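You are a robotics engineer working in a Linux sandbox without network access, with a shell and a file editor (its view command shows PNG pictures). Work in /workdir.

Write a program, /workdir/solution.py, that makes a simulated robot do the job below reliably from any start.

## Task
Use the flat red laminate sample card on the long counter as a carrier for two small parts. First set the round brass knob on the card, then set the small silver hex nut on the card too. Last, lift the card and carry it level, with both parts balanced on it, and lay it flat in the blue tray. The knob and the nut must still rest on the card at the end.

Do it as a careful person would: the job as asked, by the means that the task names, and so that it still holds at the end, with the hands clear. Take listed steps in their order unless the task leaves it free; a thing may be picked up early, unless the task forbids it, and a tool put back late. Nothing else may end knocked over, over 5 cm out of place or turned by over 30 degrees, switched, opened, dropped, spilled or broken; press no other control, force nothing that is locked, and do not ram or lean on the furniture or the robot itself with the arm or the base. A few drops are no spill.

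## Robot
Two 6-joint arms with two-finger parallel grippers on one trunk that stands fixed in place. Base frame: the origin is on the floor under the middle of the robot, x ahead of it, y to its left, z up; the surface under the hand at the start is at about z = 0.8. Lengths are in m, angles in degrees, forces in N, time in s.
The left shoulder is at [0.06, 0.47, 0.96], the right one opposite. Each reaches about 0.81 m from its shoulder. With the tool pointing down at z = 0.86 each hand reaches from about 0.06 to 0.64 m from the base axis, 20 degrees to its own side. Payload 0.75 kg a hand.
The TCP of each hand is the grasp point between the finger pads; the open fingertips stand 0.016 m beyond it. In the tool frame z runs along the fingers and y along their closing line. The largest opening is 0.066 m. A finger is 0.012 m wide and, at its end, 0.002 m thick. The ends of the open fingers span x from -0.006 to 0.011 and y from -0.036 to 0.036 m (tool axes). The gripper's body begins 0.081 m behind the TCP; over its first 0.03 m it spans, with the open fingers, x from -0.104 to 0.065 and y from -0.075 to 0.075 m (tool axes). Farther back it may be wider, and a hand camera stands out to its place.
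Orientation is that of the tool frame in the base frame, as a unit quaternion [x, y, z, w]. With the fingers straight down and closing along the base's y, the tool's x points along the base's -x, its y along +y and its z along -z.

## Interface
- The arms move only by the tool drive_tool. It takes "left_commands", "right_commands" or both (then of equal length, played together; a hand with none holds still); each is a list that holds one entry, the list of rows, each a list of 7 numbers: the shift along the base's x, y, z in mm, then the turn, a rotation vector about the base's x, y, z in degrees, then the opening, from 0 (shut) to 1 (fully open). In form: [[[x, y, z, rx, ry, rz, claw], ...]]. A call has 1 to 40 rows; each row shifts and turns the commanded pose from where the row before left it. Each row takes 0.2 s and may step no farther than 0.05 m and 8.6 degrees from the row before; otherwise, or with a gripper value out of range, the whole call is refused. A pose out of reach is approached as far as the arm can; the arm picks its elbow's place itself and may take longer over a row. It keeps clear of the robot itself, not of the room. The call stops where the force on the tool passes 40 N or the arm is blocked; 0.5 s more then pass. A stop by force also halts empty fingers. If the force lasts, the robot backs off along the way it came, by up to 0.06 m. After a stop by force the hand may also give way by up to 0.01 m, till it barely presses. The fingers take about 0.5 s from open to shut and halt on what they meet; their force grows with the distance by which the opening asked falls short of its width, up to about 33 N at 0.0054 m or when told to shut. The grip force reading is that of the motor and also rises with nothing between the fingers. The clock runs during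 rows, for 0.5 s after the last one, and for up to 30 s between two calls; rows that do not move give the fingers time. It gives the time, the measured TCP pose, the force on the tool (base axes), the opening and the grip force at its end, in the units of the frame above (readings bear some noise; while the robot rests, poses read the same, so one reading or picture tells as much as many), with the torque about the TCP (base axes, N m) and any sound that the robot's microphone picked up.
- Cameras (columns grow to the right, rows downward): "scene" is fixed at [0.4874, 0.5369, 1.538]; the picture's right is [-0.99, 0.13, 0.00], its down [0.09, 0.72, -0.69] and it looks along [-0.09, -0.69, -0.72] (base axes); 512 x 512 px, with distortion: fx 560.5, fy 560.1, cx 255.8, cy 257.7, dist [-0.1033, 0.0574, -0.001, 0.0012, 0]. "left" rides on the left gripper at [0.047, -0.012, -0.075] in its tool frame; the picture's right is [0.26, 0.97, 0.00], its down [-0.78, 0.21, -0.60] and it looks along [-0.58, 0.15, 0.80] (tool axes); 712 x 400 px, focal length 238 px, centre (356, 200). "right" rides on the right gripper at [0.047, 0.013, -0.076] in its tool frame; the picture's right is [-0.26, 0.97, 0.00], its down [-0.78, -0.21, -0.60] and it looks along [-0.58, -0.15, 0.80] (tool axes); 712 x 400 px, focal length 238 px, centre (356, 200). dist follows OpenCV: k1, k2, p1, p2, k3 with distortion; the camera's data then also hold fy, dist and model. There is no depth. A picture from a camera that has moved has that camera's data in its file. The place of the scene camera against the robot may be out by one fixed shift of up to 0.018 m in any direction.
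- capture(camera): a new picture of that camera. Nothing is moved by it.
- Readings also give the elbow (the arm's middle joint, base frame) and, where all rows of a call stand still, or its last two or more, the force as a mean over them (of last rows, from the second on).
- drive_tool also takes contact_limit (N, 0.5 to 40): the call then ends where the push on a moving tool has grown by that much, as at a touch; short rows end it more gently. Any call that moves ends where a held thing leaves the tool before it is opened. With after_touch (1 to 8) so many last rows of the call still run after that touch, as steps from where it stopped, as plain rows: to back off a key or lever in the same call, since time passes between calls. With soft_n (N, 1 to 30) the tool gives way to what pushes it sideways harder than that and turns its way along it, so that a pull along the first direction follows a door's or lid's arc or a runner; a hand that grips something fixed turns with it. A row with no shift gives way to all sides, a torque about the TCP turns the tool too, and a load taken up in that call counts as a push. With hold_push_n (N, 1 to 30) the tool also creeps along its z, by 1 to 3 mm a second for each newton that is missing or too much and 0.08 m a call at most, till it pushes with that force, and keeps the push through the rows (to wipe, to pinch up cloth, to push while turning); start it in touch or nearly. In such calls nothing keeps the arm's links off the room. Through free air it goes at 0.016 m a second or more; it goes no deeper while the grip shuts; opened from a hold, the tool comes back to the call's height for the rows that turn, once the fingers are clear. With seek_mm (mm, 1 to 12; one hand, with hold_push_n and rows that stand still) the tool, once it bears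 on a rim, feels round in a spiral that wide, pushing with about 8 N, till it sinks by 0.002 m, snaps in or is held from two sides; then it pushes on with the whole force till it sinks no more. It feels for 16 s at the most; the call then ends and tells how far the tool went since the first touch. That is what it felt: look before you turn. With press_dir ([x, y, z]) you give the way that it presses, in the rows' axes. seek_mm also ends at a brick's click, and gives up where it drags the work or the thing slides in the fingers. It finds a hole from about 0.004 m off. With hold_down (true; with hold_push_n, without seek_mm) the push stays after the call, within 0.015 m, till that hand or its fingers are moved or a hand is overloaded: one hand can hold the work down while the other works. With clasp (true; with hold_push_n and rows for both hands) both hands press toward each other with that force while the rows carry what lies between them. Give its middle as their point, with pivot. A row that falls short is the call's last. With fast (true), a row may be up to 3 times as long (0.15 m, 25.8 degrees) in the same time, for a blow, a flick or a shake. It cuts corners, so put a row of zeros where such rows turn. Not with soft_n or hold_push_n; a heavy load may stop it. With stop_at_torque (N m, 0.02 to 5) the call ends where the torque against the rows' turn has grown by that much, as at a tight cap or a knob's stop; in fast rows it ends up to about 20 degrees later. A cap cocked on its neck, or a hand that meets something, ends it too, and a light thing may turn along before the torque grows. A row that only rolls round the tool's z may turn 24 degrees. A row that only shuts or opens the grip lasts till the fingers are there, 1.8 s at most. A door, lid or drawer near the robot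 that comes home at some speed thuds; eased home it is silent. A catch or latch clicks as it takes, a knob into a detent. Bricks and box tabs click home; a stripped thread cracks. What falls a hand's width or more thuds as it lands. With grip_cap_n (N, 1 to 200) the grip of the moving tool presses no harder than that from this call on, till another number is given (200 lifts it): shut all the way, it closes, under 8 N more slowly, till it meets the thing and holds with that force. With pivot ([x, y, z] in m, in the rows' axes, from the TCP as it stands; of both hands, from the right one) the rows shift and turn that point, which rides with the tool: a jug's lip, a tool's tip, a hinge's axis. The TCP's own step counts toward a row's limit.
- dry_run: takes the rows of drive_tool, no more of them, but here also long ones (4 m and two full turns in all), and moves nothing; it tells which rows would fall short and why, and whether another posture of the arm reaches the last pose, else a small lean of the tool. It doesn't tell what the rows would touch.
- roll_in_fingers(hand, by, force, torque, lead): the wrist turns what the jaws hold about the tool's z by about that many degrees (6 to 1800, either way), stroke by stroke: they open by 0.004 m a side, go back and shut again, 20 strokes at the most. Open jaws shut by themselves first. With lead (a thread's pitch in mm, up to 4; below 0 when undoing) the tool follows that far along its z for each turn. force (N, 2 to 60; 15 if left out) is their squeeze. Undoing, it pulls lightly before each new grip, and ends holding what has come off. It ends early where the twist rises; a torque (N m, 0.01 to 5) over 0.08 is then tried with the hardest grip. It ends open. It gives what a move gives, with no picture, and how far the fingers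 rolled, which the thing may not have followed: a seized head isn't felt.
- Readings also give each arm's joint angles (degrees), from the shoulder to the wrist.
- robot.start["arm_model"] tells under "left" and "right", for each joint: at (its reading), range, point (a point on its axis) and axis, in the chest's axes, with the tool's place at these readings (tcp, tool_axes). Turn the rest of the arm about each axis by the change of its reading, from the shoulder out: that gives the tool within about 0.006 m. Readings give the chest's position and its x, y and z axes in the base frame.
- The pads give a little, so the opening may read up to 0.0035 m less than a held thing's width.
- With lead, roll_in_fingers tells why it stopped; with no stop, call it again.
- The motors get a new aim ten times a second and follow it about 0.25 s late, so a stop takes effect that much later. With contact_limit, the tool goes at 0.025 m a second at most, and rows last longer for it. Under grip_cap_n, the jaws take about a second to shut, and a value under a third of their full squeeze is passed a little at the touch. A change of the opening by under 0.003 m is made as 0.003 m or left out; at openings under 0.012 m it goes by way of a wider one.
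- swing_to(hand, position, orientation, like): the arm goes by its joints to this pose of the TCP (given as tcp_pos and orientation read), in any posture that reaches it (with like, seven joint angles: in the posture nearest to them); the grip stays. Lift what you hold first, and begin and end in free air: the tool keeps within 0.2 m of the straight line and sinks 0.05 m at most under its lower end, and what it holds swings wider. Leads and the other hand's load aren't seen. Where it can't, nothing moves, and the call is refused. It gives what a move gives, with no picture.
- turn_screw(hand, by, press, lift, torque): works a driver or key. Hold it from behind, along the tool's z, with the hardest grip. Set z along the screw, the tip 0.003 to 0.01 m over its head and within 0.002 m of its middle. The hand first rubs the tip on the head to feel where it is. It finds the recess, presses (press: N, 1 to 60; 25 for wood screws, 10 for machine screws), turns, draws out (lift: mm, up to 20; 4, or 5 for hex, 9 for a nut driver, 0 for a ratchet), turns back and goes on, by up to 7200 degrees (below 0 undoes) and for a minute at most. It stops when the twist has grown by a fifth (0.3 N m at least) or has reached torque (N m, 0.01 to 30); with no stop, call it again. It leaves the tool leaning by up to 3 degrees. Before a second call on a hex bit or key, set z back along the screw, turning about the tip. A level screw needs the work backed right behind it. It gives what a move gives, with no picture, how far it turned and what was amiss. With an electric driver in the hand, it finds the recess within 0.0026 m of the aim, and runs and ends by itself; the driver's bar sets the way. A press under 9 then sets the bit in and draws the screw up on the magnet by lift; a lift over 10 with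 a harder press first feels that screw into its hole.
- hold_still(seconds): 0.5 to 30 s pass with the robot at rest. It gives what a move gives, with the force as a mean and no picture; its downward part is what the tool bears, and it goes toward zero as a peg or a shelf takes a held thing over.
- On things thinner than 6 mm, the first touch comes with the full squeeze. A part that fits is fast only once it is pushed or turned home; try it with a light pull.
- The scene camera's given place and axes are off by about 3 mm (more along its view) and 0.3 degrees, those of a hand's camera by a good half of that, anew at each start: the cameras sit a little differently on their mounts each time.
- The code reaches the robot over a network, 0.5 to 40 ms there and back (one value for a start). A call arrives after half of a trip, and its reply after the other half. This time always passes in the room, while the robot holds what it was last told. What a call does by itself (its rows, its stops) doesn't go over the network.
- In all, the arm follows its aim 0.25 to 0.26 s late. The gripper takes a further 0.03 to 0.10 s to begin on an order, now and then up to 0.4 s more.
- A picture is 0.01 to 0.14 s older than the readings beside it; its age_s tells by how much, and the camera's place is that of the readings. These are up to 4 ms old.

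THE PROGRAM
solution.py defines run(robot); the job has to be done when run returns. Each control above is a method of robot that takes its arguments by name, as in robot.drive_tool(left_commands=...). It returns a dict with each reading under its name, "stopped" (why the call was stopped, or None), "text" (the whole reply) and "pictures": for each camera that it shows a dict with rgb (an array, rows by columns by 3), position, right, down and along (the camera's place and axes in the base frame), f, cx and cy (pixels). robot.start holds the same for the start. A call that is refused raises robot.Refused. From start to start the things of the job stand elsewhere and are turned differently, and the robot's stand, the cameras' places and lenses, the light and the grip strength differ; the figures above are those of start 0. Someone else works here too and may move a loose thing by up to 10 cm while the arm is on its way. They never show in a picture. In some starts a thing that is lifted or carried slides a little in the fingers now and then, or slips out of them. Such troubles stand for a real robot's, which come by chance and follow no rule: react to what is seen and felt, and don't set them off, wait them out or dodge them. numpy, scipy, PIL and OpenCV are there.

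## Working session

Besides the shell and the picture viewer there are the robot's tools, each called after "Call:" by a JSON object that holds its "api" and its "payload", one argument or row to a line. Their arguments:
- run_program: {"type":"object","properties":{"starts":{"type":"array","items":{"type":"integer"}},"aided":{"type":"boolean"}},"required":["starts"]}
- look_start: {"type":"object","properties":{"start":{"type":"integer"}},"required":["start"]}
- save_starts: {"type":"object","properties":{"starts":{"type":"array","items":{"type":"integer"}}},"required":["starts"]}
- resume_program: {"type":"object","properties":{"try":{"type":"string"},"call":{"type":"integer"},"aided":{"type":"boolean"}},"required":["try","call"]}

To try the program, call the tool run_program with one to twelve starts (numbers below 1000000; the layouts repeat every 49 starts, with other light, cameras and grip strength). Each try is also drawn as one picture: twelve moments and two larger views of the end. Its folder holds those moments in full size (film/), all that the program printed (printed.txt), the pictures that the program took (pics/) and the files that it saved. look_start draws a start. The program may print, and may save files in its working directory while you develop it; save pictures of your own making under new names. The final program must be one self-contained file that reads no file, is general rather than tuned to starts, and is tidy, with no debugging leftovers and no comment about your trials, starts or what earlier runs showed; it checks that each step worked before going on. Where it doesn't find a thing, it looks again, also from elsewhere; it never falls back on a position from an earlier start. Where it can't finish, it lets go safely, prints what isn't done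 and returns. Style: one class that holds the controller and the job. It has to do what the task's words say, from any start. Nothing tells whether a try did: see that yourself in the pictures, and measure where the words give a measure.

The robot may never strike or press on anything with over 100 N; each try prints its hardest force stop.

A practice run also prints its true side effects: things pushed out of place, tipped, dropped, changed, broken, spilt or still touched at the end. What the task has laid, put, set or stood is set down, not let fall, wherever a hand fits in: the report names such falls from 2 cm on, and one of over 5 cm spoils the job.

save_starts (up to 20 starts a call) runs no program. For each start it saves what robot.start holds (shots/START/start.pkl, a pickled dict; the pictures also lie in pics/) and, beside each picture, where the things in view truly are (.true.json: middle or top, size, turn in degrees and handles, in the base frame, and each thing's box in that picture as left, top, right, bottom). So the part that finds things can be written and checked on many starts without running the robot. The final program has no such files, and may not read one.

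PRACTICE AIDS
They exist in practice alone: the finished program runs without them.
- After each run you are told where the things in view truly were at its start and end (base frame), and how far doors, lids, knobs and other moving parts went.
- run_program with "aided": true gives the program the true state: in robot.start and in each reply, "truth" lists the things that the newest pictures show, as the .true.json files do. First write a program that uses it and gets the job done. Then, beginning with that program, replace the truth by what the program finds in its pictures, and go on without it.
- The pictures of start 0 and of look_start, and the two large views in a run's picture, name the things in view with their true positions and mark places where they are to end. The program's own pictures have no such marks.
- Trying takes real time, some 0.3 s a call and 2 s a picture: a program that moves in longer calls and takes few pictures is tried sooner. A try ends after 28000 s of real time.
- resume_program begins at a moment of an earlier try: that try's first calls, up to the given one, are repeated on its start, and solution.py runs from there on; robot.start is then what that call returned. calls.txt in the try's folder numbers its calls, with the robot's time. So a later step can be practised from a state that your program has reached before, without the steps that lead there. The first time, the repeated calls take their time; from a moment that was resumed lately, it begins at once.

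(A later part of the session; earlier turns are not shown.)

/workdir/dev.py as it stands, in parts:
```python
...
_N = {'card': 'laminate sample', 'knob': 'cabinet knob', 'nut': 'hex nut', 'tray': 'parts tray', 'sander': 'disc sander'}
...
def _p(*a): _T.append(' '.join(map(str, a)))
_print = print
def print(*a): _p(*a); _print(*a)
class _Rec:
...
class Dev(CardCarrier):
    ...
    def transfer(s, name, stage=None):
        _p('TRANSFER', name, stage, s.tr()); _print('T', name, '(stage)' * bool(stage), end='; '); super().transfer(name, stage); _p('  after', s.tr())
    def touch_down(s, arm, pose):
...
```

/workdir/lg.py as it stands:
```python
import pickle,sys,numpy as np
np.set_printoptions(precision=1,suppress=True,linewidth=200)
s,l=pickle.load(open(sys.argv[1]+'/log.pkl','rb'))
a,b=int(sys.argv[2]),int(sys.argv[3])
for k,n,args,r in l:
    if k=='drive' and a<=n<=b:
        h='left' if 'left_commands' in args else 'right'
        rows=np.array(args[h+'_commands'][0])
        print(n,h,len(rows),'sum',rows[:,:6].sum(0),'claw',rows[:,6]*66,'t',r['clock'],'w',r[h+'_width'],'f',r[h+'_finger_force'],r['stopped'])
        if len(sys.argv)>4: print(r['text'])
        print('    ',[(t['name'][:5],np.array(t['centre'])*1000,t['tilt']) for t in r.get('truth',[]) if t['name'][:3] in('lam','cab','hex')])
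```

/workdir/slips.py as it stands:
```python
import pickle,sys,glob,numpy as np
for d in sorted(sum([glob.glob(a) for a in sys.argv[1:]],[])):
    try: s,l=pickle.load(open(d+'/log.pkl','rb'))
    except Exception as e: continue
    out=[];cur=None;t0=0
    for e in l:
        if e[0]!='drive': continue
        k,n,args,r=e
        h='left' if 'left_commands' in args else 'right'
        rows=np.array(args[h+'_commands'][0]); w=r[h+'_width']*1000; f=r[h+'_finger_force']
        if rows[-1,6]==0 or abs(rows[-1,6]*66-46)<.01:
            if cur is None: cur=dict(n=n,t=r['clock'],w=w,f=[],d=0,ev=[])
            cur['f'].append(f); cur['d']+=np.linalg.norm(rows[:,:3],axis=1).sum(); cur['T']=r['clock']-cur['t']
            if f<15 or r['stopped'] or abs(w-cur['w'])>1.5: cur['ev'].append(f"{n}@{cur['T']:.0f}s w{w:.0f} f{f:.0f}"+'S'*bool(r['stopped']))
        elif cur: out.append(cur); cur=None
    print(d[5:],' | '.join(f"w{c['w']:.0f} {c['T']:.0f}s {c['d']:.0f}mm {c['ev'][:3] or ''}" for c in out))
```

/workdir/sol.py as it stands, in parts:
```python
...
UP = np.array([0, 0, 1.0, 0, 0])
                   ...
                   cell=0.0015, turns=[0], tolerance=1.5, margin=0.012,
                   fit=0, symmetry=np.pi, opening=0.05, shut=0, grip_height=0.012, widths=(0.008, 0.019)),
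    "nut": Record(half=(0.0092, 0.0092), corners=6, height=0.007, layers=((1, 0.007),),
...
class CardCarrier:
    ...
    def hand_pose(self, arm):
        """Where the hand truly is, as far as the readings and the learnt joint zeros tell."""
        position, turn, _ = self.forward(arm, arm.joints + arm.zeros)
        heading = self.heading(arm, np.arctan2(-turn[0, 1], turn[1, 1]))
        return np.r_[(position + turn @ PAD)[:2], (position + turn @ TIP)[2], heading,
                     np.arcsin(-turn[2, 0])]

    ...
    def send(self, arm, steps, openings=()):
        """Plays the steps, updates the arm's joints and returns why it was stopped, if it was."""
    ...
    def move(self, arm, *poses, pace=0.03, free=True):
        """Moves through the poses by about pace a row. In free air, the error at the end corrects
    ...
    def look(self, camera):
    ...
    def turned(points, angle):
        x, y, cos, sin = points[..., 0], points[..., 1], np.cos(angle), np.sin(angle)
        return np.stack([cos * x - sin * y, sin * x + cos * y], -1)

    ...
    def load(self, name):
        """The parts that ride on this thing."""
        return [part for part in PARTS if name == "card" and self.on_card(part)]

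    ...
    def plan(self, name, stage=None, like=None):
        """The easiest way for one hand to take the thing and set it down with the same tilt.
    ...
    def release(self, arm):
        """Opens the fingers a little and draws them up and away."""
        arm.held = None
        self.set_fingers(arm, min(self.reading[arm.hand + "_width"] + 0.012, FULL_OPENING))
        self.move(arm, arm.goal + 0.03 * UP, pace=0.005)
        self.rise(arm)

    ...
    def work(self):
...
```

Call:
{"api": "run_program", "payload": {
  "starts": [19,81,86,87,89,90,92,94,97,68,59,54],
  "aided": true
}}

```text
start 19: the program ran to its end; ended at 169 s after 124 calls; force stops 0; side effects: none; picture: runs/014_start19/film.png
truly, at the start (base frame, m): cabinet knob middle [0.438, 0.123, 0.813], turned 36.0 degrees; laminate sample middle [0.306, -0.147, 0.803], turned 154.0 degrees; hex nut middle [0.505, -0.075, 0.803], turned -37.0 degrees; parts tray middle [0.397, -0.376, 0.82], turned -125.0 degrees; disc sander switch middle [0.376, 0.33, 0.871], slid to -0.0 (shut 0.0, open 0.012); disc sander middle [0.373, 0.336, 0.856], turned -58.0 degrees; masonry bit middle [0.67, -0.001, 0.805], turned -82.0 degrees
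truly, at the end (base frame, m): cabinet knob middle [0.397, -0.371, 0.823], turned -22.0 degrees; laminate sample middle [0.415, -0.373, 0.807], turned 178.0 degrees; hex nut middle [0.444, -0.374, 0.813], turned 20.0 degrees; parts tray middle [0.398, -0.372, 0.82], turned -125.0 degrees; disc sander switch middle [0.376, 0.33, 0.871], slid to -0.0 (shut 0.0, open 0.012); disc sander middle [0.373, 0.336, 0.856], turned -58.0 degrees
truly, parts that move: disc sander switch slides from 0 (shut) to 12 (open) mm: -0 at the start, -0 to -0 on the way, -0 at the end
T knob ; T nut ; T card ; Done: the card lies in the tray with the knob and the nut on it.

start 81: the program ran to its end; ended at 157 s after 118 calls; force stops 0; side effects: none; picture: runs/014_start81/film.png
truly, at the start (base frame, m): cabinet knob middle [0.33, -0.04, 0.813], turned 55.0 degrees; laminate sample middle [0.454, -0.02, 0.803], turned 113.0 degrees; hex nut middle [0.498, -0.126, 0.803], turned -62.0 degrees; parts tray middle [0.519, -0.299, 0.82], turned -137.0 degrees; disc sander switch middle [0.376, 0.38, 0.871], slid to -0.0 (shut 0.0, open 0.012); disc sander middle [0.373, 0.386, 0.856], turned -58.0 degrees; masonry bit middle [0.67, 0.049, 0.805], turned -82.0 degrees
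truly, at the end (base frame, m): cabinet knob middle [0.547, -0.264, 0.823], turned 59.0 degrees; laminate sample middle [0.553, -0.281, 0.807], turned 119.0 degrees; hex nut middle [0.565, -0.303, 0.813], turned -27.0 degrees; parts tray middle [0.563, -0.243, 0.82], turned -136.0 degrees; disc sander switch middle [0.376, 0.38, 0.871], slid to -0.0 (shut 0.0, open 0.012); disc sander middle [0.373, 0.386, 0.856], turned -58.0 degrees
truly, parts that move: disc sander switch slides from 0 (shut) to 12 (open) mm: -0 at the start, -0 to -0 on the way, -0 at the end
T knob ; T nut ; T card ; Done: the card lies in the tray with the knob and the nut on it.

start 86: the program ran to its end; ended at 240 s after 176 calls; force stops 0; side effects: none; picture: runs/014_start86/film.png
truly, at the start (base frame, m): cabinet knob middle [0.375, 0.104, 0.813], turned 82.0 degrees; laminate sample middle [0.545, -0.019, 0.803], turned 97.0 degrees; hex nut middle [0.586, 0.077, 0.803], turned -64.0 degrees; parts tray middle [0.417, -0.229, 0.82], turned 164.0 degrees; disc sander switch middle [0.426, 0.43, 0.871], slid to -0.0 (shut 0.0, open 0.012); disc sander middle [0.423, 0.436, 0.856], turned -58.0 degrees
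truly, at the end (base frame, m): cabinet knob middle [0.428, -0.227, 0.823], turned 42.0 degrees; laminate sample middle [0.414, -0.24, 0.807], turned 44.0 degrees; hex nut middle [0.397, -0.256, 0.813], turned -153.0 degrees; parts tray middle [0.418, -0.228, 0.82], turned 164.0 degrees; disc sander switch middle [0.426, 0.43, 0.871], slid to -0.0 (shut 0.0, open 0.012); disc sander middle [0.423, 0.436, 0.856], turned -58.0 degrees
truly, parts that move: disc sander switch slides from 0 (shut) to 12 (open) mm: -0 at the start, -0 to -0 on the way, -0 at the end
T card (stage); T knob ; Looking again: the fingers missed the knob.
T knob ; T nut ; T card ; Done: the card lies in the tray with the knob and the nut on it.

start 87: the program ran to its end; ended at 648 s after 363 calls; force stops 0; side effects: none; picture: runs/014_start87/film.png
truly, at the start (base frame, m): cabinet knob middle [0.579, 0.121, 0.813], turned 131.0 degrees; laminate sample middle [0.508, 0.023, 0.803], turned 75.0 degrees; hex nut middle [0.609, -0.07, 0.803], turned 10.0 degrees; parts tray middle [0.537, -0.285, 0.82], turned 29.0 degrees; chalk line reel middle [0.373, 0.695, 0.813], turned -80.0 degrees; disc sander switch middle [0.426, 0.43, 0.871], slid to -0.0 (shut 0.0, open 0.012); disc sander middle [0.423, 0.436, 0.856], turned -58.0 degrees
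truly, at the end (base frame, m): cabinet knob middle [0.52, -0.075, 0.819], turned 162.0 degrees; laminate sample middle [0.519, -0.087, 0.803], turned 84.0 degrees; hex nut middle [0.512, -0.127, 0.809], turned 19.0 degrees; parts tray middle [0.537, -0.285, 0.82], turned 29.0 degrees; disc sander switch middle [0.426, 0.43, 0.871], slid to -0.0 (shut 0.0, open 0.012); disc sander middle [0.423, 0.436, 0.856], turned -58.0 degrees
truly, parts that move: disc sander switch slides from 0 (shut) to 12 (open) mm: -0 at the start, -0 to -0 on the way, -0 at the end
T knob ; Looking again: the fingers missed the knob.
T knob ; Looking again: the fingers missed the knob.
T knob ; Looking again: the fingers missed the knob.
T knob ; Looking again: the fingers missed the knob.
T knob ; Looking again: the fingers missed the knob.
T knob ; Looking again: the fingers missed the knob.
T knob ; T nut ; T card ;    STOP 293 stopped in row 9 (right hand): the held thing left the tool; the commanded pose is now the
Looking again: the card slipped out of the fingers.
T card (stage); Looking again: the nut is not to be seen on the card.
T card (stage); Looking again: the nut is not to be seen on the card.
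T card (stage); Looking again: the nut is not to be seen on the card.
T card (stage); Looking again: the nut is not to be seen on the card.
T card (stage); Looking again: the nut is not to be seen on the card.
T card (stage); Looking again: the nut is not to be seen on the card.
T card (stage); Looking again: the nut is not to be seen on the card.
T card (stage); Looking again: the nut is not to be seen on the card.
T card (stage); Looking again: the nut is not to be seen on the card.
T card (stage); Looking again: the nut is not to be seen on the card.
T card (stage); Looking again: the nut is not to be seen on the card.
Not done: the nut is not seen resting on the card.
Not done: the loaded card is not seen lying in the tray.

start 89: the program ran to its end; ended at 228 s after 144 calls; force stops 0; side effects: none; picture: runs/014_start89/film.png
truly, at the start (base frame, m): cabinet knob middle [0.45, 0.16, 0.813], turned 173.0 degrees; laminate sample middle [0.522, -0.063, 0.803], turned 7.0 degrees; hex nut middle [0.604, 0.033, 0.803], turned 63.0 degrees; parts tray middle [0.486, -0.317, 0.82], turned -68.0 degrees; chalk line reel middle [0.373, 0.645, 0.813], turned -80.0 degrees; disc sander switch middle [0.426, 0.38, 0.871], slid to -0.0 (shut 0.0, open 0.012); disc sander middle [0.423, 0.386, 0.856], turned -58.0 degrees
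truly, at the end (base frame, m): cabinet knob middle [0.491, -0.315, 0.823], turned 123.0 degrees; laminate sample middle [0.48, -0.327, 0.807], turned 44.0 degrees; hex nut middle [0.461, -0.346, 0.813], turned 109.0 degrees; parts tray middle [0.488, -0.317, 0.82], turned -68.0 degrees; disc sander switch middle [0.426, 0.38, 0.871], slid to -0.0 (shut 0.0, open 0.012); disc sander middle [0.423, 0.386, 0.856], turned -58.0 degrees
truly, parts that move: disc sander switch slides from 0 (shut) to 12 (open) mm: -0 at the start, -0 to -0 on the way, -0 at the end
T knob ; Looking again: the fingers missed the knob.
T knob ; T nut ; T card ; Done: the card lies in the tray with the knob and the nut on it.

start 90: the program ran to its end; ended at 319 s after 232 calls; force stops 0; side effects: none; picture: runs/014_start90/film.png
truly, at the start (base frame, m): cabinet knob middle [0.47, 0.143, 0.813], turned -141.0 degrees; laminate sample middle [0.564, 0.001, 0.803], turned -70.0 degrees; hex nut middle [0.577, 0.124, 0.803], turned 96.0 degrees; parts tray middle [0.501, -0.249, 0.82], turned -168.0 degrees; disc sander switch middle [0.376, 0.48, 0.871], slid to -0.0 (shut 0.0, open 0.012); disc sander middle [0.373, 0.486, 0.856], turned -58.0 degrees; masonry bit middle [0.67, 0.149, 0.805], turned -82.0 degrees
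truly, at the end (base frame, m): cabinet knob middle [0.508, -0.257, 0.823], turned -149.0 degrees; laminate sample middle [0.508, -0.238, 0.807], turned -106.0 degrees; hex nut middle [0.516, -0.214, 0.813], turned 74.0 degrees; parts tray middle [0.502, -0.248, 0.82], turned -168.0 degrees; disc sander switch middle [0.376, 0.48, 0.871], slid to -0.0 (shut 0.0, open 0.012); disc sander middle [0.373, 0.486, 0.856], turned -58.0 degrees
truly, parts that move: disc sander switch slides from 0 (shut) to 12 (open) mm: -0 at the start, -0 to -0 on the way, -0 at the end
T card (stage); T knob ; Looking again: the fingers missed the knob.
T knob ; Looking again: the fingers missed the knob.
T knob ; T nut ; Looking again: the fingers missed the nut.
T nut ; T card ; Done: the card lies in the tray with the knob and the nut on it.

start 92: the program ran to its end; ended at 172 s after 123 calls; force stops 0; side effects: none; picture: runs/014_start92/film.png
truly, at the start (base frame, m): cabinet knob middle [0.406, 0.136, 0.813], turned 34.0 degrees; laminate sample middle [0.506, 0.164, 0.803], turned 75.0 degrees; hex nut middle [0.614, 0.025, 0.803], turned 107.0 degrees; parts tray middle [0.359, -0.166, 0.82], turned 81.0 degrees; disc sander switch middle [0.376, 0.48, 0.871], slid to -0.0 (shut 0.0, open 0.012); disc sander middle [0.373, 0.486, 0.856], turned -58.0 degrees; masonry bit middle [0.67, 0.149, 0.805], turned -82.0 degrees
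truly, at the end (base frame, m): cabinet knob middle [0.351, -0.109, 0.823], turned 109.0 degrees; laminate sample middle [0.358, -0.123, 0.807], turned 135.0 degrees; hex nut middle [0.376, -0.142, 0.813], turned -152.0 degrees; parts tray middle [0.359, -0.167, 0.82], turned 81.0 degrees; disc sander switch middle [0.376, 0.48, 0.871], slid to -0.0 (shut 0.0, open 0.012); disc sander middle [0.373, 0.486, 0.856], turned -58.0 degrees
truly, parts that move: disc sander switch slides from 0 (shut) to 12 (open) mm: -0 at the start, -0 to -0 on the way, -0 at the end
T knob ; T nut ; T card ; Done: the card lies in the tray with the knob and the nut on it.

start 94: the program ran to its end; ended at 188 s after 137 calls; force stops 0; side effects: none; picture: runs/014_start94/film.png
truly, at the start (base frame, m): cabinet knob middle [0.472, 0.099, 0.813], turned 5.0 degrees; laminate sample middle [0.316, -0.074, 0.803], turned 76.0 degrees; hex nut middle [0.541, -0.083, 0.803], turned -125.0 degrees; parts tray middle [0.379, -0.377, 0.82], turned 70.0 degrees; disc sander switch middle [0.376, 0.33, 0.871], slid to -0.0 (shut 0.0, open 0.012); disc sander middle [0.373, 0.336, 0.856], turned -58.0 degrees; masonry bit middle [0.67, -0.001, 0.805], turned -82.0 degrees
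truly, at the end (base frame, m): cabinet knob middle [0.391, -0.365, 0.823], turned -66.0 degrees; laminate sample middle [0.374, -0.38, 0.807], turned 46.0 degrees; hex nut middle [0.356, -0.398, 0.813], turned -165.0 degrees; parts tray middle [0.379, -0.376, 0.82], turned 70.0 degrees; disc sander switch middle [0.376, 0.33, 0.871], slid to -0.0 (shut 0.0, open 0.012); disc sander middle [0.373, 0.336, 0.856], turned -58.0 degrees
truly, parts that move: disc sander switch slides from 0 (shut) to 12 (open) mm: -0 at the start, -0 to -0 on the way, -0 at the end
T knob ; T nut ; Looking again: the nut is not where it was.
T nut ; T card (stage); T card ; Done: the card lies in the tray with the knob and the nut on it.

start 97: the program ran to its end; ended at 202 s after 148 calls; force stops 0; side effects: none; picture: runs/014_start97/film.png
truly, at the start (base frame, m): cabinet knob middle [0.434, 0.177, 0.813], turned 161.0 degrees; laminate sample middle [0.55, -0.091, 0.803], turned -21.0 degrees; hex nut middle [0.454, -0.043, 0.803], turned -83.0 degrees; parts tray middle [0.492, -0.355, 0.82], turned 156.0 degrees; disc sander switch middle [0.376, 0.38, 0.871], slid to -0.0 (shut 0.0, open 0.012); disc sander middle [0.373, 0.386, 0.856], turned -58.0 degrees; masonry bit middle [0.67, 0.049, 0.805], turned -82.0 degrees
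truly, at the end (base frame, m): cabinet knob middle [0.499, -0.346, 0.823], turned 117.0 degrees; laminate sample middle [0.488, -0.359, 0.807], turned 46.0 degrees; hex nut middle [0.469, -0.378, 0.813], turned -71.0 degrees; parts tray middle [0.493, -0.355, 0.82], turned 156.0 degrees; disc sander switch middle [0.376, 0.38, 0.871], slid to -0.0 (shut 0.0, open 0.012); disc sander middle [0.373, 0.386, 0.856], turned -58.0 degrees
truly, parts that move: disc sander switch slides from 0 (shut) to 12 (open) mm: -0 at the start, -0 to -0 on the way, -0 at the end
T card (stage); T knob ; T nut ; T card ; Done: the card lies in the tray with the knob and the nut on it.

start 68: the program ran to its end; ended at 162 s after 117 calls; force stops 0; side effects: none; picture: runs/014_start68/film.png
truly, at the start (base frame, m): cabinet knob middle [0.438, 0.123, 0.813], turned 36.0 degrees; laminate sample middle [0.306, -0.147, 0.803], turned 154.0 degrees; hex nut middle [0.505, -0.075, 0.803], turned -37.0 degrees; parts tray middle [0.397, -0.376, 0.82], turned -125.0 degrees; disc sander switch middle [0.376, 0.33, 0.871], slid to -0.0 (shut 0.0, open 0.012); disc sander middle [0.373, 0.336, 0.856], turned -58.0 degrees; masonry bit middle [0.67, -0.001, 0.805], turned -82.0 degrees
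truly, at the end (base frame, m): cabinet knob middle [0.398, -0.374, 0.823], turned -25.0 degrees; laminate sample middle [0.415, -0.375, 0.807], turned 179.0 degrees; hex nut middle [0.439, -0.375, 0.813], turned -98.0 degrees; parts tray middle [0.397, -0.376, 0.82], turned -125.0 degrees; disc sander switch middle [0.376, 0.33, 0.871], slid to -0.0 (shut 0.0, open 0.012); disc sander middle [0.373, 0.336, 0.856], turned -58.0 degrees
truly, parts that move: disc sander switch slides from 0 (shut) to 12 (open) mm: -0 at the start, -0 to -0 on the way, -0 at the end
T knob ; T nut ; T card ; Done: the card lies in the tray with the knob and the nut on it.

start 59: the program ran to its end; ended at 195 s after 148 calls; force stops 0; side effects: nut tipped; picture: runs/014_start59/film.png
truly, at the start (base frame, m): cabinet knob middle [0.347, 0.023, 0.813], turned 54.0 degrees; laminate sample middle [0.334, -0.079, 0.803], turned 28.0 degrees; hex nut middle [0.546, 0.003, 0.803], turned -76.0 degrees; parts tray middle [0.514, -0.244, 0.82], turned 74.0 degrees; masonry bit middle [0.67, 0.099, 0.805], turned -82.0 degrees; disc sander middle [0.373, 0.436, 0.856], turned -58.0 degrees
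truly, at the end (base frame, m): cabinet knob middle [0.529, -0.24, 0.823], turned 67.0 degrees; laminate sample middle [0.508, -0.25, 0.807], turned 15.0 degrees; hex nut middle [0.509, -0.262, 0.813], turned 66.0 degrees; parts tray middle [0.515, -0.243, 0.82], turned 74.0 degrees; disc sander switch middle [0.376, 0.43, 0.871], slid to -0.0 (shut 0.0, open 0.012); disc sander middle [0.373, 0.436, 0.856], turned -58.0 degrees
truly, parts that move: disc sander switch slides from 0 (shut) to 12 (open) mm: -0 at the start, -0 to -0 on the way, -0 at the end
T knob ; T nut ; T card ;    STOP 104 stopped in row 7 (right hand): the held thing left the tool; the commanded pose is now the
Looking again: the card slipped out of the fingers.
T knob ; T card ; Done: the card lies in the tray with the knob and the nut on it.

start 54: the program ran to its end; ended at 155 s after 117 calls; force stops 0; side effects: none; picture: runs/014_start54/film.png
truly, at the start (base frame, m): cabinet knob middle [0.413, 0.159, 0.813], turned -29.0 degrees; laminate sample middle [0.434, -0.029, 0.803], turned -83.0 degrees; hex nut middle [0.512, -0.007, 0.803], turned -62.0 degrees; parts tray middle [0.475, -0.322, 0.82], turned 28.0 degrees; disc sander switch middle [0.426, 0.43, 0.871], slid to -0.0 (shut 0.0, open 0.012); disc sander middle [0.423, 0.436, 0.856], turned -58.0 degrees; masonry bit middle [0.72, 0.099, 0.805], turned -82.0 degrees
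truly, at the end (base frame, m): cabinet knob middle [0.47, -0.321, 0.823], turned -110.0 degrees; laminate sample middle [0.481, -0.309, 0.807], turned -133.0 degrees; hex nut middle [0.498, -0.289, 0.813], turned -82.0 degrees; parts tray middle [0.476, -0.322, 0.82], turned 28.0 degrees; disc sander switch middle [0.426, 0.43, 0.871], slid to -0.0 (shut 0.0, open 0.012); disc sander middle [0.423, 0.436, 0.856], turned -58.0 degrees
truly, parts that move: disc sander switch slides from 0 (shut) to 12 (open) mm: -0 at the start, -0 to -0 on the way, -0 at the end
T knob ; T nut ; T card ; Done: the card lies in the tray with the knob and the nut on it.
```

```bash
cd /workdir && python3 slips.py 'runs/014*'; grep -h "missed the" -B8 runs/014_start{86,89,90}/trace.txt | grep -v search | cut -c1-170;  grep -h "missed the" -B8 runs/014_start87/trace.txt | grep -v search | cut -c1-170 | head -16; grep -n "tray" runs/014_start81/trace.txt | grep see | cut -c1-150
```

```text
014_start19 w14 16s 478mm  | w17 18s 338mm ['70@5s w15 f31', '72@7s w15 f31', '74@9s w15 f32'] | w54 15s 397mm 
014_start54 w14 13s 393mm  | w17 12s 235mm ['77@10s w15 f21', '78@11s w15 f20', '79@12s w15 f21'] | w54 14s 430mm 
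014_start59 w14 12s 218mm  | w17 13s 412mm  | w54 4s 306mm ['104@4s w45 f0S'] | w54 13s 338mm 
014_start68 w14 17s 479mm  | w17 15s 338mm  | w54 14s 389mm 
014_start81 w15 14s 332mm  | w17 12s 251mm  | w54 14s 450mm 
014_start86 w54 12s 292mm  | w30 0s 0mm  | w14 13s 289mm  | w17 16s 446mm  | w54 14s 375mm 
014_start87 w30 0s 0mm  | w30 0s 0mm  | w30 0s 0mm  | w30 0s 0mm  | w30 0s 0mm  | w30 0s 0mm  | w14 12s 254mm  | w17 12s 287mm  | w54 4s 387mm ['293@4s w47 f0S']
014_start89 w30 0s 0mm  | w14 15s 429mm  | w17 13s 342mm ['101@7s w15 f19', '102@8s w15 f19', '103@9s w15 f19'] | w54 14s 433mm 
014_start90 w54 12s 287mm  | w22 0s 0mm  | w30 0s 0mm  | w15 13s 374mm  | w0 0s 0mm  | w17 13s 382mm  | w54 14s 418mm 
014_start92 w14 13s 270mm  | w17 13s 314mm  | w54 15s 498mm 
014_start94 w14 15s 401mm  | w17 15s 445mm  | w54 16s 452mm 
014_start97 w54 13s 331mm  | w14 15s 338mm  | w17 13s 290mm  | w54 15s 551mm 
  57 t82 l tc [385.6 106.6 794. ][-61.1  10. ] e[ 0.5 -0.3  5.5][0.2 0.1] F[ 1.7 -2.4 19.5] w49.2 
  58 t83 l tc [385.6 106.6 791. ][-61.1  10. ] e[ 0.6 -0.3  8.5][0.4 0.2] F[-1.1  0.6 23. ] w49.2 
  TOUCH -0.5 card[363. -28. 803.]y60t0 knob[375. 104. 813.]y82t0 nut[586.  77. 803.]y-64t0
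  60 t85 l go [385.6 106.6 819.5][-61.1  10. ] e[-0.2  0.9 -0.8][0.1 0.1] F[ -2.8   0.9 -10.4] w49.8 
  61 t87 l go [385.6 106.6 811.5][-61.1  10. ] e[ 0.5 -0.2 -1.6][-0.1 -0.2] F[ 2.5 -3.9  5.3] w49.8 
  62 see l knob ok=True [386.1 105.2] y-2 b0.800 s1.47 err[11.1  1.2] z[ 0.4  0.1  0.  -3.4 -2.2  1. ]
  GRIP w29.7 f32.8 card[363. -28. 803.]y60t0 knob[376. 106. 813.]y74t0 nut[586.  77. 803.]y-64t0
Looking again: the fingers missed the knob.
--
  26 t55 l tc [456.4 157.7 797. ][13.5 45. ] e[ 1.4 -1.1  3.3][-0.1  0.3] F[ 1.3 -4.3  8.3] w49.5 
  27 t56 l tc [456.4 157.7 794. ][13.5 45. ] e[ 1.6 -1.2  6.1][-0.2  0.5] F[-2.1 -3.3 12.4] w49.1 
  TOUCH 0.1 card[522. -63. 803.]y7t0 knob[450. 160. 813.]y173t0 nut[604.  33. 803.]y63t0
  29 t58 l go [456.4 157.7 820.1][13.5 45. ] e[ 0.2 -0.4  0.9][0.1 0.1] F[  0.1   1.9 -10.3] w49.9 
  30 t59 l go [456.4 157.7 812.1][13.5 45. ] e[-0.8  0.1 -1.1][-0.3 -0.2] F[ 0.2 -1.6  4.8] w49.9 
  31 see l knob ok=True [455.1 158.3] y0 b0.800 s1.64 err[ 5.1 -1.7] z[ 0.   0.  -0.3  0.2 -0.4  0.7]
  GRIP w29.9 f19.3 card[522. -63. 803.]y7t0 knob[449. 161. 813.]y179t0 nut[604.  33. 803.]y63t0
Looking again: the fingers missed the knob.
--
  61 t90 l tc [472.2 142.6 794. ][-43.4  15. ] e[0.4 0.1 4.4][ 0.2 -0.1] F[-6.1  4.3 11.5] w49.8 
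  62 t90 l tc [472.2 142.6 791. ][-43.4  15. ] e[0.7 0.1 7.2][ 0.2 -0. ] F[-0.9  0.2 19. ] w49.6 
  TOUCH -1.8 card[385.   4. 803.]y-90t0 knob[470. 143. 813.]y-141t0 nut[577. 124. 803.]y96t0
  64 t93 l go [472.2 142.6 818.2][-43.4  15. ] e[ 0.9 -0.   1.5][-0.  0.] F[ 0.5  0.6 -8.4] w49.9 
  65 t94 l go [472.2 142.6 810.2][-43.4  15. ] e[-1.   0.9 -2.3][ 0.1 -0.5] F[0.7 0.1 5.3] w49.9 
  66 see l knob ok=True [473.7 139.3] y0 b0.800 s1.44 err[ 3.7 -3.7] z[ 0.   0.   0.1 -0.7 -1.   0.3]
  GRIP w21.7 f23.9 card[385.   4. 803.]y-90t0 knob[471. 142. 813.]y-142t1 nut[577. 124. 803.]y96t0
Looking again: the fingers missed the knob.
--
  89 t129 l tc [477.8 142.9 794. ][-17.1  15. ] e[ 1.  -0.7  4.4][0.5 0.3] F[-17.4  13.6   8.9] w49.8 
  90 t130 l tc [477.8 142.9 791. ][-17.1  15. ] e[ 0.9 -0.8  7.3][0.3 0.5] F[-0.1 -1.8 18.1] w49.9 
  TOUCH -1.7 card[385.   4. 803.]y-90t0 knob[474. 144. 813.]y-141t0 nut[577. 124. 803.]y96t0
  92 t132 l go [477.8 142.9 818.3][-17.1  15. ] e[ 0.3 -1.5  0.8][-0.1 -0.1] F[-0.1 -0.3 -8.8] w49.6 
  93 t134 l go [477.8 142.9 810.3][-17.1  15. ] e[-0.5 -0.9 -1.3][-0.3  0.1] F[ 1.6 -2.   5.2] w49.6 
  94 see l knob ok=True [478.3 140.8] y-1 b0.800 s1.44 err[ 4.3 -3.2] z[ 0.   0.2  0.2 -1.3 -1.1  0.3]
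  GRIP w29.8 f23.4 card[385.   4. 803.]y-90t0 knob[475. 146. 813.]y-150t0 nut[577. 124. 803.]y96t0
Looking again: the fingers missed the knob.
--
  151 t210 l tc [579.6 118.4 803. ][-53.9  25. ] e[0.4 0.7 0.2][ 0.2 -0.1] F[12.5 -6.8  0.1] w33.8 
  152 t211 l tc [579.6 118.4 800. ][-53.9  25. ] e[-0.3  0.5  1. ][-0.1 -0.1] F[-6.3  5.1  7.5] w33.8 
  153 t212 l tc [579.6 118.4 797. ][-53.9  25. ] e[0.9 0.4 4. ][0.1 0.2] F[-14.1   8.7   9.4] w33.4 
  154 t213 l tc [579.6 118.4 794. ][-53.9  25. ] e[1.2 0.3 6.9][0.1 0.3] F[-6.2  5.8 11.5] w33.1 
  TOUCH 0.9 card[386.   2. 803.]y-90t0 knob[391. -16. 819.]y-133t0 nut[577. 124. 803.]y96t0
  156 see l nut ok=True [577.6 118.2] y7 b0.800 s1.14 err[ 0.6 -5.8] z[-0.1  0.  -0.2  0.6 -0.3  0.5]
  GRIP w0.0 f20.2 card[386.   2. 803.]y-90t0 knob[391. -16. 819.]y-133t0 nut[549. 168. 803.]y75t0
Looking again: the fingers missed the nut.
  27 t57 l tc [578.8 123.  794. ][-29.1  25. ] e[-0.   0.1  4. ][-0.   0.1] F[-13.9   9.8   8.1] w49.9 
  28 t58 l tc [578.8 123.  791. ][-29.1  25. ] e[ 0.4 -0.1  7. ][-0.   0.2] F[-16.   10.9  10.5] w49.9 
  TOUCH -2.0 card[508.  23. 803.]y75t0 knob[579. 121. 813.]y131t0 nut[609. -70. 803.]y10t0
  30 t60 l go [578.8 123.  818. ][-29.1  25. ] e[ 2.2 -0.9  5.1][0.  0.4] F[ 5.6 -4.1 -7.7] w49.9 
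  31 t62 l go [578.8 123.  810. ][-29.1  25. ] e[-1.2  0.6 -1.8][ 0.2 -0.4] F[ 2.9 -1.7  5.8] w49.9 
  32 see l knob ok=True [580.1 123. ] y-2 b0.800 s1.43 err[1.1 2. ] z[ 0.1  0.2  0.1 -2.2  0.2 -0.3]
  GRIP w29.7 f32.5 card[508.  23. 803.]y75t0 knob[579. 121. 813.]y135t0 nut[609. -70. 803.]y10t0
Looking again: the fingers missed the knob.
--
  77 t132 l tc [584.  120.3 794. ][-62.5  25. ] e[ 1.4 -0.2  4.9][0.1 0.3] F[ 3.8 -1.4 11.6] w49.0 
  78 t133 l tc [584.  120.3 791. ][-62.5  25. ] e[ 1.8 -0.2  7.8][0.3 0.3] F[ 6.2 -2.3 14. ] w48.8 
  TOUCH -1.2 card[508.  23. 803.]y75t0 knob[579. 121. 813.]y135t0 nut[609. -70. 803.]y10t0
  80 t135 l go [584.  120.3 818.8][-62.5  25. ] e[2.1 0.2 3.4][0.2 0.1] F[-1.   0.9 -8.1] w49.7 
  81 t136 l go [584.  120.3 810.8][-62.5  25. ] e[-0.9  1.2 -1.8][ 0.3 -0.1] F[ 0.6 -0.5  4.9] w49.7 
  82 see l knob ok=True [584.5 120.5] y-5 b0.800 s1.50 err[ 5.5 -0.5] z[ 0.   0.5  0.  -1.  -1.2 -1.7]
  GRIP w29.9 f32.5 card[508.  23. 803.]y75t0 knob[578. 120. 813.]y133t0 nut[609. -70. 803.]y10t0
4:  3 see s tray ok=True [ 526.5 -292.6] y43 b0.800 s1.93 err[7.5 6.4] 
11:  5 see r tray ok=True [ 525.8 -303.1] y48 b0.800 s1.31 err[ 6.8 -4.1] z[-0.1 -0.3 -0.2  1.  -1.6  0. ]
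14:  7 see s tray ok=True [ 526.5 -292.6] y43 b0.800 s1.96 err[7.5 6.4] 
134:  100 see s tray ok=True [ 570.2 -245.8] y44 b0.800 s1.90 err[ 8.2 -2.8] 
138:  103 see s tray ok=True [ 569.9 -246.2] y44 b0.800 s1.47 err[ 7.9 -3.2] 
```

```bash
cd /workdir && python3 lg.py runs/014_start87 290 295 | cut -c1-260; python3 lg.py runs/014_start59 101 106 | cut -c1-260; grep -n STOP -B6 -A24 runs/014_start87/trace.txt | cut -c1-170
```

```text
290 right 9 sum [0. 0. 0. 0. 0. 0.] claw [66. 62. 58. 54. 50. 46. 46. 46. 46.] t 499.0 w 0.0536 f 32.6 None
     [('cabin', array([516.,  40., 822.]), 0), ('lamin', array([510.,  23., 806.]), 0), ('hex n', array([503.,  -2., 812.]), 0)]
292 right 4 sum [-1.4  2.7 38.1  1.  -0.8  0.1] claw [46. 46. 46. 46.] t 500.5 w 0.0536 f 32.6 None
     [('cabin', array([513.,  39., 837.]), 1), ('lamin', array([508.,  22., 821.]), 1), ('hex n', array([500.,  -3., 827.]), 1)]
293 right 20 sum [  24.  -324.9    0.1   -2.8    0.4   29.6] claw [46. 46. 46. 46. 46. 46. 46. 46. 46. 46. 46. 46. 46. 46. 46. 46. 46. 46. 46. 46.] t 503.4 w 0.0469 f 0.1 stopped in row 9 (right hand): the held thing left the tool; the commanded pose is now th
     [('cabin', array([520., -75., 819.]), 0), ('lamin', array([519., -87., 803.]), 0), ('hex n', array([ 512., -127.,  809.]), 0)]
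294 right 4 sum [0. 0. 0. 0. 0. 0.] claw [58.9 58.9 58.9 58.9] t 505.0 w 0.0589 f 0.0 None
     [('cabin', array([520., -75., 819.]), 0), ('lamin', array([519., -87., 803.]), 0), ('hex n', array([ 512., -127.,  809.]), 0)]
295 right 8 sum [ 0.4  0.2 45.3  0.7 -1.   0.1] claw [58.9 58.9 58.9 58.9 58.9 58.9 58.9 58.9] t 507.1 w 0.0589 f 0.0 None
     [('cabin', array([520., -75., 819.]), 0), ('lamin', array([519., -87., 803.]), 0), ('hex n', array([ 512., -127.,  809.]), 0)]
101 right 9 sum [0. 0. 0. 0. 0. 0.] claw [66. 62. 58. 54. 50. 46. 46. 46. 46.] t 134.1 w 0.0539 f 28.5 None
     [('cabin', array([351., -69., 819.]), 0), ('lamin', array([335., -79., 803.]), 0), ('hex n', array([311., -91., 810.]), 0)]
103 right 4 sum [ 2.3  2.4 32.2  0.9 -0.8 -1. ] claw [46. 46. 46. 46.] t 135.6 w 0.0539 f 28.1 None
     [('cabin', array([351., -69., 837.]), 1), ('lamin', array([335., -79., 821.]), 1), ('hex n', array([310., -90., 828.]), 1)]
104 right 15 sum [ 179.6 -180.3   17.4   -4.6    1.5    2.4] claw [46. 46. 46. 46. 46. 46. 46. 46. 46. 46. 46. 46. 46. 46. 46.] t 137.7 w 0.0448 f 0.0 stopped in row 7 (right hand): the held thing left the tool; the commanded pose is now the measured one
     [('cabin', array([ 403., -119.,  819.]), 0), ('lamin', array([ 386., -134.,  803.]), 0), ('hex n', array([ 390., -146.,  809.]), 180)]
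105 right 4 sum [0. 0. 0. 0. 0. 0.] claw [56.8 56.8 56.8 56.8] t 139.2 w 0.0568 f 0.1 None
     [('cabin', array([ 403., -119.,  819.]), 0), ('lamin', array([ 386., -134.,  803.]), 0), ('hex n', array([ 390., -146.,  809.]), 180)]
106 right 8 sum [ 2.2 -0.4 41.8  0.9 -1.  -0.3] claw [56.8 56.8 56.8 56.8 56.8 56.8 56.8 56.8] t 141.3 w 0.0568 f 0.1 None
     [('cabin', array([ 403., -119.,  819.]), 0), ('lamin', array([ 386., -134.,  803.]), 0), ('hex n', array([ 390., -146.,  809.]), 180)]
396-  289 search r card [511.4  24.5] s1.14 err[3.4 1.5]
397-  289 see r card ok=True [511.1  21.6] y75 b0.800 s1.14 err[ 3.1 -1.4] z[ 0.1  0.  -0.2 -0.8 -0.4 -1. ]
398-  GRIP w53.6 f32.6 card[510.  23. 806.]y75t0 knob[516.  40. 822.]y153t0 nut[503.  -2. 812.]y0t0
399-  291 search s tray [ 539.6 -287.5] s1.92 err[ 2.6 -2.5]
400-  291 see s tray ok=True [ 538.6 -284.5] y29 b0.800 s1.92 err[1.6 0.5] 
401-  292 t500 r go [514.3  34.2 818. ][75.3 35. ] e[0.4 0.4 0.3][0.  0.1] F[ 1.6  2.4 -8.9] w53.6 card[508.  22. 821.]y75t1
402:   STOP 293 stopped in row 9 (right hand): the held thing left the tool; the commanded pose is now the
403-  293 t503 r go [ 538.6 -284.5  856. ][105.  35.] e[-13.4 169.5   2.4][-16.2  -0.1] F[-3.2 -2.  -1. ] w46.9 card[519. -87. 803.]y84t0
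404-Looking again: the card slipped out of the fingers.
405-  295 t507 r go [ 525.2 -115.1  888.4][88.8 34.9] e[-0.6 -0.3 -4.7][ 0.1 -0.3] F[-0.5 -0.4 -8.2] w58.9 
406-  296 t509 r go [ 524.8 -135.5  950. ][88.8 34.9] e[-0.1 -0.9 -2.2][0.  0.2] F[ 8.2  3.7 -5.1] w58.9 
407-  297 t512 r go [ 120. -220. 1020.][70.  0.] e[-0.7 -1.7 -6.8][-0.3 -0.4] F[ 1.9  1.4 -7.8] w58.9 
408-  298 search s tray [ 540. -288.] s1.92 err[ 3. -3.]
409-  298 see s tray ok=True [ 538.5 -284.6] y29 b0.800 s1.92 err[1.5 0.4] 
410-  298 search s card [520. -84.] s1.53 err[1. 3.]
411-  298 see s card ok=True [521.1 -84.6] y84 b0.800 s1.53 err[2.1 2.4] 
412-  298 search s knob [521.5 -71. ] s1.42 err[1.5 4. ]
413-  298 search s nut [ 514. -124.] s1.19 err[2. 3.]
414-TRANSFER card namespace(name='card', xy=array([ 0.4, -0.1]), yaw=np.float64(1.0471975511965976), base=0.8) card[519. -87. 803.]y84t0 knob[520. -75. 819.]y162t0 nut[ 5
415-  299 t518 r go [ 518.7 -107.4  950. ][83.8 20. ] e[-3.  -1.2 -2.3][ 0.2 -0.2] F[-19.3 -11.2  -3.3] w58.9 
416-  300 t519 r go [ 518.7 -107.4  898.1][83.8 20. ] e[-0.3  0.5 -0.3][ 0.2 -0.2] F[3.6 2.  5.8] w58.9 
417-  301 search r card [521.4 -86.3] s1.31 err[2.4 0.7]
418-  301 see r card ok=True [520.2 -87.5] y85 b0.800 s1.31 err[ 1.2 -0.5] z[ 0.1 -0.  -0.2 -0.7 -0.4 -1. ]
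419-  301 search r knob [522.2 -73.5] s1.36 err[2.2 1.5]
420-  301 see r knob ok=True [521.7 -72.5] y7 b0.806 s1.36 err[1.7 2.5] z[ 0.1 -0.  -0.2 -0.7 -0.3 -0.9]
421-  301 search r nut [ 573.2 -123.5] s-0.20 err[61.2  3.5]
422-Looking again: the nut is not to be seen on the card.
423-  302 t521 r go [ 517.8 -115.7  950. ][83.8 20. ] e[-1.   0.8  1.5][-0.2  0.1] F[-0.6  0.8 -9. ] w58.9 
424-  303 t524 r go [ 120. -220. 1020.][70.  0.] e[ 1.6  1.5 -1.9][-0.4  0. ] F[ 3.8 13.1  2.7] w58.9 
425-  304 search s tray [ 540. -288.] s1.92 err[ 3. -3.]
426-  304 see s tray ok=True [ 538.5 -284.7] y29 b0.800 s1.92 err[1.5 0.3] 
```

```bash
cd /workdir && cat > rel.py <<'E'
import pickle,sys,glob,numpy as np
from scipy.spatial.transform import Rotation as R
np.set_printoptions(precision=1,suppress=True,linewidth=200)
N={'card':'laminate sample','knob':'cabinet knob','nut':'hex nut'}
for d in sorted(sum([glob.glob(a) for a in sys.argv[1:]],[])):
    s,l=pickle.load(open(d+'/log.pkl','rb'))
    cur=None;last=None;out=[]
    for e in l:
        if e[0]=='drive': last=e
        if e[0]=='move':
            held=e[3]['held']; h=e[2]; r=last[3]
            if not held: cur=None; continue
            t=[t for t in r['truth'] if t['name']==N[held]]
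            if not t: continue
            t=t[0]; z=(t['centre'][2]-e[3]['pose'][2]-e[3]['err'][2])*1000
            if cur is None: cur=[f"{held[0]}{np.degrees(e[3]['pose'][4]):.0f}:"]; out.append(cur); z0=z; prev=None
            if e[3]['free']:
                cur.append(f"{z-z0:.0f}/{t['tilt']}"+(f"w{r[h+'_width']*1000:.0f}" if held=='nut' else ''))
    print(d[5:].replace('start',''),' | '.join(' '.join(c) for c in out))
E
python3 rel.py 'runs/01[234]*'
```

```text
012_0 k21: 0/2 0/2 1/2 0/2 2/2 2/2 -2/2 -1/2 -1/2 | n40: 0/0w17 -0/1w17 0/0w17 0/1w17 -0/1w17 -0/1w17 -0/1w17 -1/0w17 -1/1w17 | c15: 0/0 0/0 0/0 0/0 0/0 1/0 0/0 1/0 1/0 1/0
012_10 k10: 0/0 -1/0 -1/0 -1/0 -1/1 | n35: 0/1w17 -0/1w17 0/1w17 0/0w17 -0/1w17 -0/10w14 -1/10w14 -3/10w14 -3/10w14 | c0: 0/1 0/1 -1/1 -2/1 -2/1 -1/1 -2/1
012_19 k40: 0/0 -0/0 -0/1 2/1 1/1 2/1 2/1 -1/2 0/2 | n15: 0/0w17 1/0w17 1/0w17 1/0w17 0/0w17 1/1w17 1/1w17 0/1w17 0/0w17 1/0w17 | c0: 0/1 -17/0 -18/0 | k0: 0/0 1/1 -1/0 -1/0 | c0: 0/1 -0/1 -31/31
013_0 k20: 0/0 -1/2 1/2 1/2 1/2 | n40: 0/0w16 -0/1w16 -0/1w16 -1/1w16 | c20: 0/0 0/1 0/1 -0/1
013_1 k25: 0/0 3/3 -1/3 -1/3 -0/3 | n35: 0/0w17 1/0w17 -1/2w17 -1/1w17 -1/2w17 | c35: 0/1 -1/5 -1/5 -1/5
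013_15 c30: 0/0 -3/2 -3/2 -3/2 | k5: 0/0 -0/0 -2/2 -2/2 -2/2 | n10: 0/0w17 2/0w17 -0/0w17 -1/0w17 | c15: 0/0 -1/1 -1/1 -1/1
013_18 c15: 0/0 -0/0 -0/1 -0/1 | k5: 0/1 -0/0 -3/1 -3/1 | n25: 0/0w17 -0/1w17 -1/1w17 -1/1w17 | c10: 0/1 2/0 1/0 2/0
013_19 k30: 0/0 5/2 -1/1 -1/2 | n15: 0/0w17 -1/1w16 -1/1w16 -1/1w16 | c0: 0/1 -54/0
013_2 k35: 0/0 0/1 -1/1 -1/0 | n35: 0/1w17 0/1w17 -1/1w17 -0/2w17 | c40: 0/0 1/1 0/1 0/1
013_24 k35: 0/0 | k25: 0/1 -1/0 -1/0 -1/0 | n15: 0/1w17 0/2w17 -1/1w17 -1/1w17 | c10: 0/0 -1/1 -0/0 0/0
013_25 c15: 0/1 -0/1 -1/1 -1/1 | k20: 0/1 1/1 1/1 1/1 | n5: 0/1w17 1/1w17 1/1w17 1/1w17 | c15: 0/0 -2/1 -2/1 -2/1
013_29 k15: 0/1 1/1 0/1 -0/0 | n40: 0/0w17 -1/1w17 -1/0w17 -1/1w17 | c40: 0/0 -1/1 -1/1 -1/1
013_33 c30: 0/0 2/1 3/1 2/1 | k5: 0/0 1/1 -3/1 -2/1 | n25: 0/0w17 1/1w17 -1/1w17 -1/1w17 | c15: 0/0 -3/0 -3/0 -3/0
013_44 k20: 0/1 0/1 -0/1 0/1 | n35: 0/1w17 -1/1w17 1/1w17 1/0w17 1/1w17 | c20: 0/1 0/1 0/0 0/1
013_9 c40: 0/0 -2/1 -3/1 -3/1 | k5: 0/1 0/1 -2/1 -2/1 | n30: 0/0w17 -2/0w17 -1/1w17 -1/1w17 -1/0w17 | c0: 0/0 1/1 1/0 1/0
014_19 k30: 0/1 2/1 -1/1 -1/1 | n15: 0/3w17 0/4w15 -1/4w15 -1/4w15 -1/4w15 -0/4w15 | c0: 0/0 -0/1 -1/0 -1/0
014_54 k20: 0/1 1/2 -0/2 -0/2 | n30: 0/0w17 -1/0w16 -1/1w16 -1/1w16 | c10: 0/0 -0/0 -1/3 -1/3
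014_59 k10: 0/0 -1/1 -1/1 -0/1 | n35: 0/0w17 -1/1w17 -2/1w17 -1/1w17 | c0: 0/1 -55/0 | c5: 0/1 -1/1 -1/0 -1/1
014_68 k30: 0/0 3/1 -1/1 -1/1 | n15: 0/0w17 0/1w17 0/2w17 -1/2w17 -1/2w17 | c0: 0/0 -4/1 -3/1 -3/1
014_81 k20: 0/1 -1/3 -0/2 -0/2 -0/2 | n20: 0/1w17 -1/2w17 -2/2w17 -1/2w17 | c25: 0/0 -3/1 -2/1 -3/1
014_86 c40: 0/0 1/0 0/1 1/1 | k10: 0/0 -0/0 -1/2 -1/2 | n30: 0/1w17 -0/0w17 0/1w17 0/1w17 | c5: 0/0 -0/1 -1/0 -1/0
014_87 k25: 0/0 0/0 1/1 2/1 | n35: 0/1w17 0/1w17 -0/1w17 -1/1w17 | c35: 0/1 -58/0
014_89 k45: 0/0 3/1 -1/1 -1/1 | n40: 0/0w17 2/0w17 -2/1w17 -2/5w15 | c20: 0/0 -2/1 -2/1 -2/1
014_90 c40: 0/0 1/1 1/0 2/0 | k15: 0/0 -3/3 -2/2 -2/3 | n15: 0/0w17 -2/2w17 0/2w17 0/2w17 | c10: 0/0 1/1 1/0 1/0
014_92 k5: 0/0 1/0 -1/0 -0/0 | n40: 0/0w17 -1/2w17 -2/2w17 -1/2w17 | c30: 0/1 -0/0 -0/0 -0/0
014_94 k20: 0/1 2/1 -1/1 -2/1 | n30: 0/0w17 -1/1w17 -1/2w17 -2/1w17 -1/1w17 | c0: 0/1 1/0 1/0 1/0
014_97 c30: 0/0 0/0 -0/1 -0/1 | k20: 0/1 1/2 -1/1 -1/1 | n15: 0/0w17 1/0w17 0/0w17 1/0w17 | c20: 0/0 -0/1 0/1 1/1
```

```bash
cd /workdir && sed -i 's/shut=0, grip_height=0.012/shut=0, grip_height=0.0145/' sol.py && cat > drop.py <<'E'

class Drop(Dev):
    k = 0
    def deliver(s, plan):
        if plan.name != 'card' or plan.stage or len(s.load('card')) < 2: return super().deliver(plan)
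        arm = plan.arm; h = [6, 10, 6, 10, 14, 14, 18, 18][s.k]; s.k += 1
        s.move(arm, arm.goal + h / 1000 * UP, pace=0.008)
        s.move(arm, arm.goal.copy(), pace=0.008)
        T = s.robot.T; g = lambda k: np.array(T[_N[k]]['centre']) * 1000
        rel = lambda k: s.turned((g(k) - g('card'))[:2], -np.radians(T[_N['card']]['yaw']))
        s.look(arm.hand); z = g('card')[2] - 803; n0, k0 = rel('nut'), rel('knob'); t0 = T[_N['nut']]['tilt']
        d = np.array([0, -18. if s.k % 2 else 18., 0, 0, 0, 0])
        arm.opening = 0.046
        s.send(arm, [d, d, 0 * d, 0 * d], [0.046, 0.057, 0.057, 0.057]); arm.command = (arm.command[0] + 2 * d[:3] / 1000, arm.command[1]); arm.goal = s.hand_pose(arm)
        s.release(arm); s.look('scene'); s.look(arm.hand)
        _print(f"[h{z:.0f} n{np.linalg.norm(rel('nut')-n0):.0f}/{t0}>{T[_N['nut']]['tilt']} k{np.linalg.norm(rel('knob')-k0):.0f}/{T[_N['knob']]['tilt']}]", end='')
        if s.k == 8 or 20 < T[_N['nut']]['tilt'] < 160 or T[_N['knob']]['tilt'] > 20: raise KeyError
        raise RuntimeError('')
def print(*a): _p(*a)
def run(robot):
    r = _Rec(robot)
    try: Drop(r).work()
    except KeyError: pass
    open('trace.txt', 'w').write('\n'.join(_T) + '\n')
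E
sed "s/_print('T', name, '(stage)' \* bool(stage), end='; '); //" dev.py > devq.py; cat sol.py devq.py drop.py > solution.py; python3 -c "import solution"
```

```text
(no output)
```

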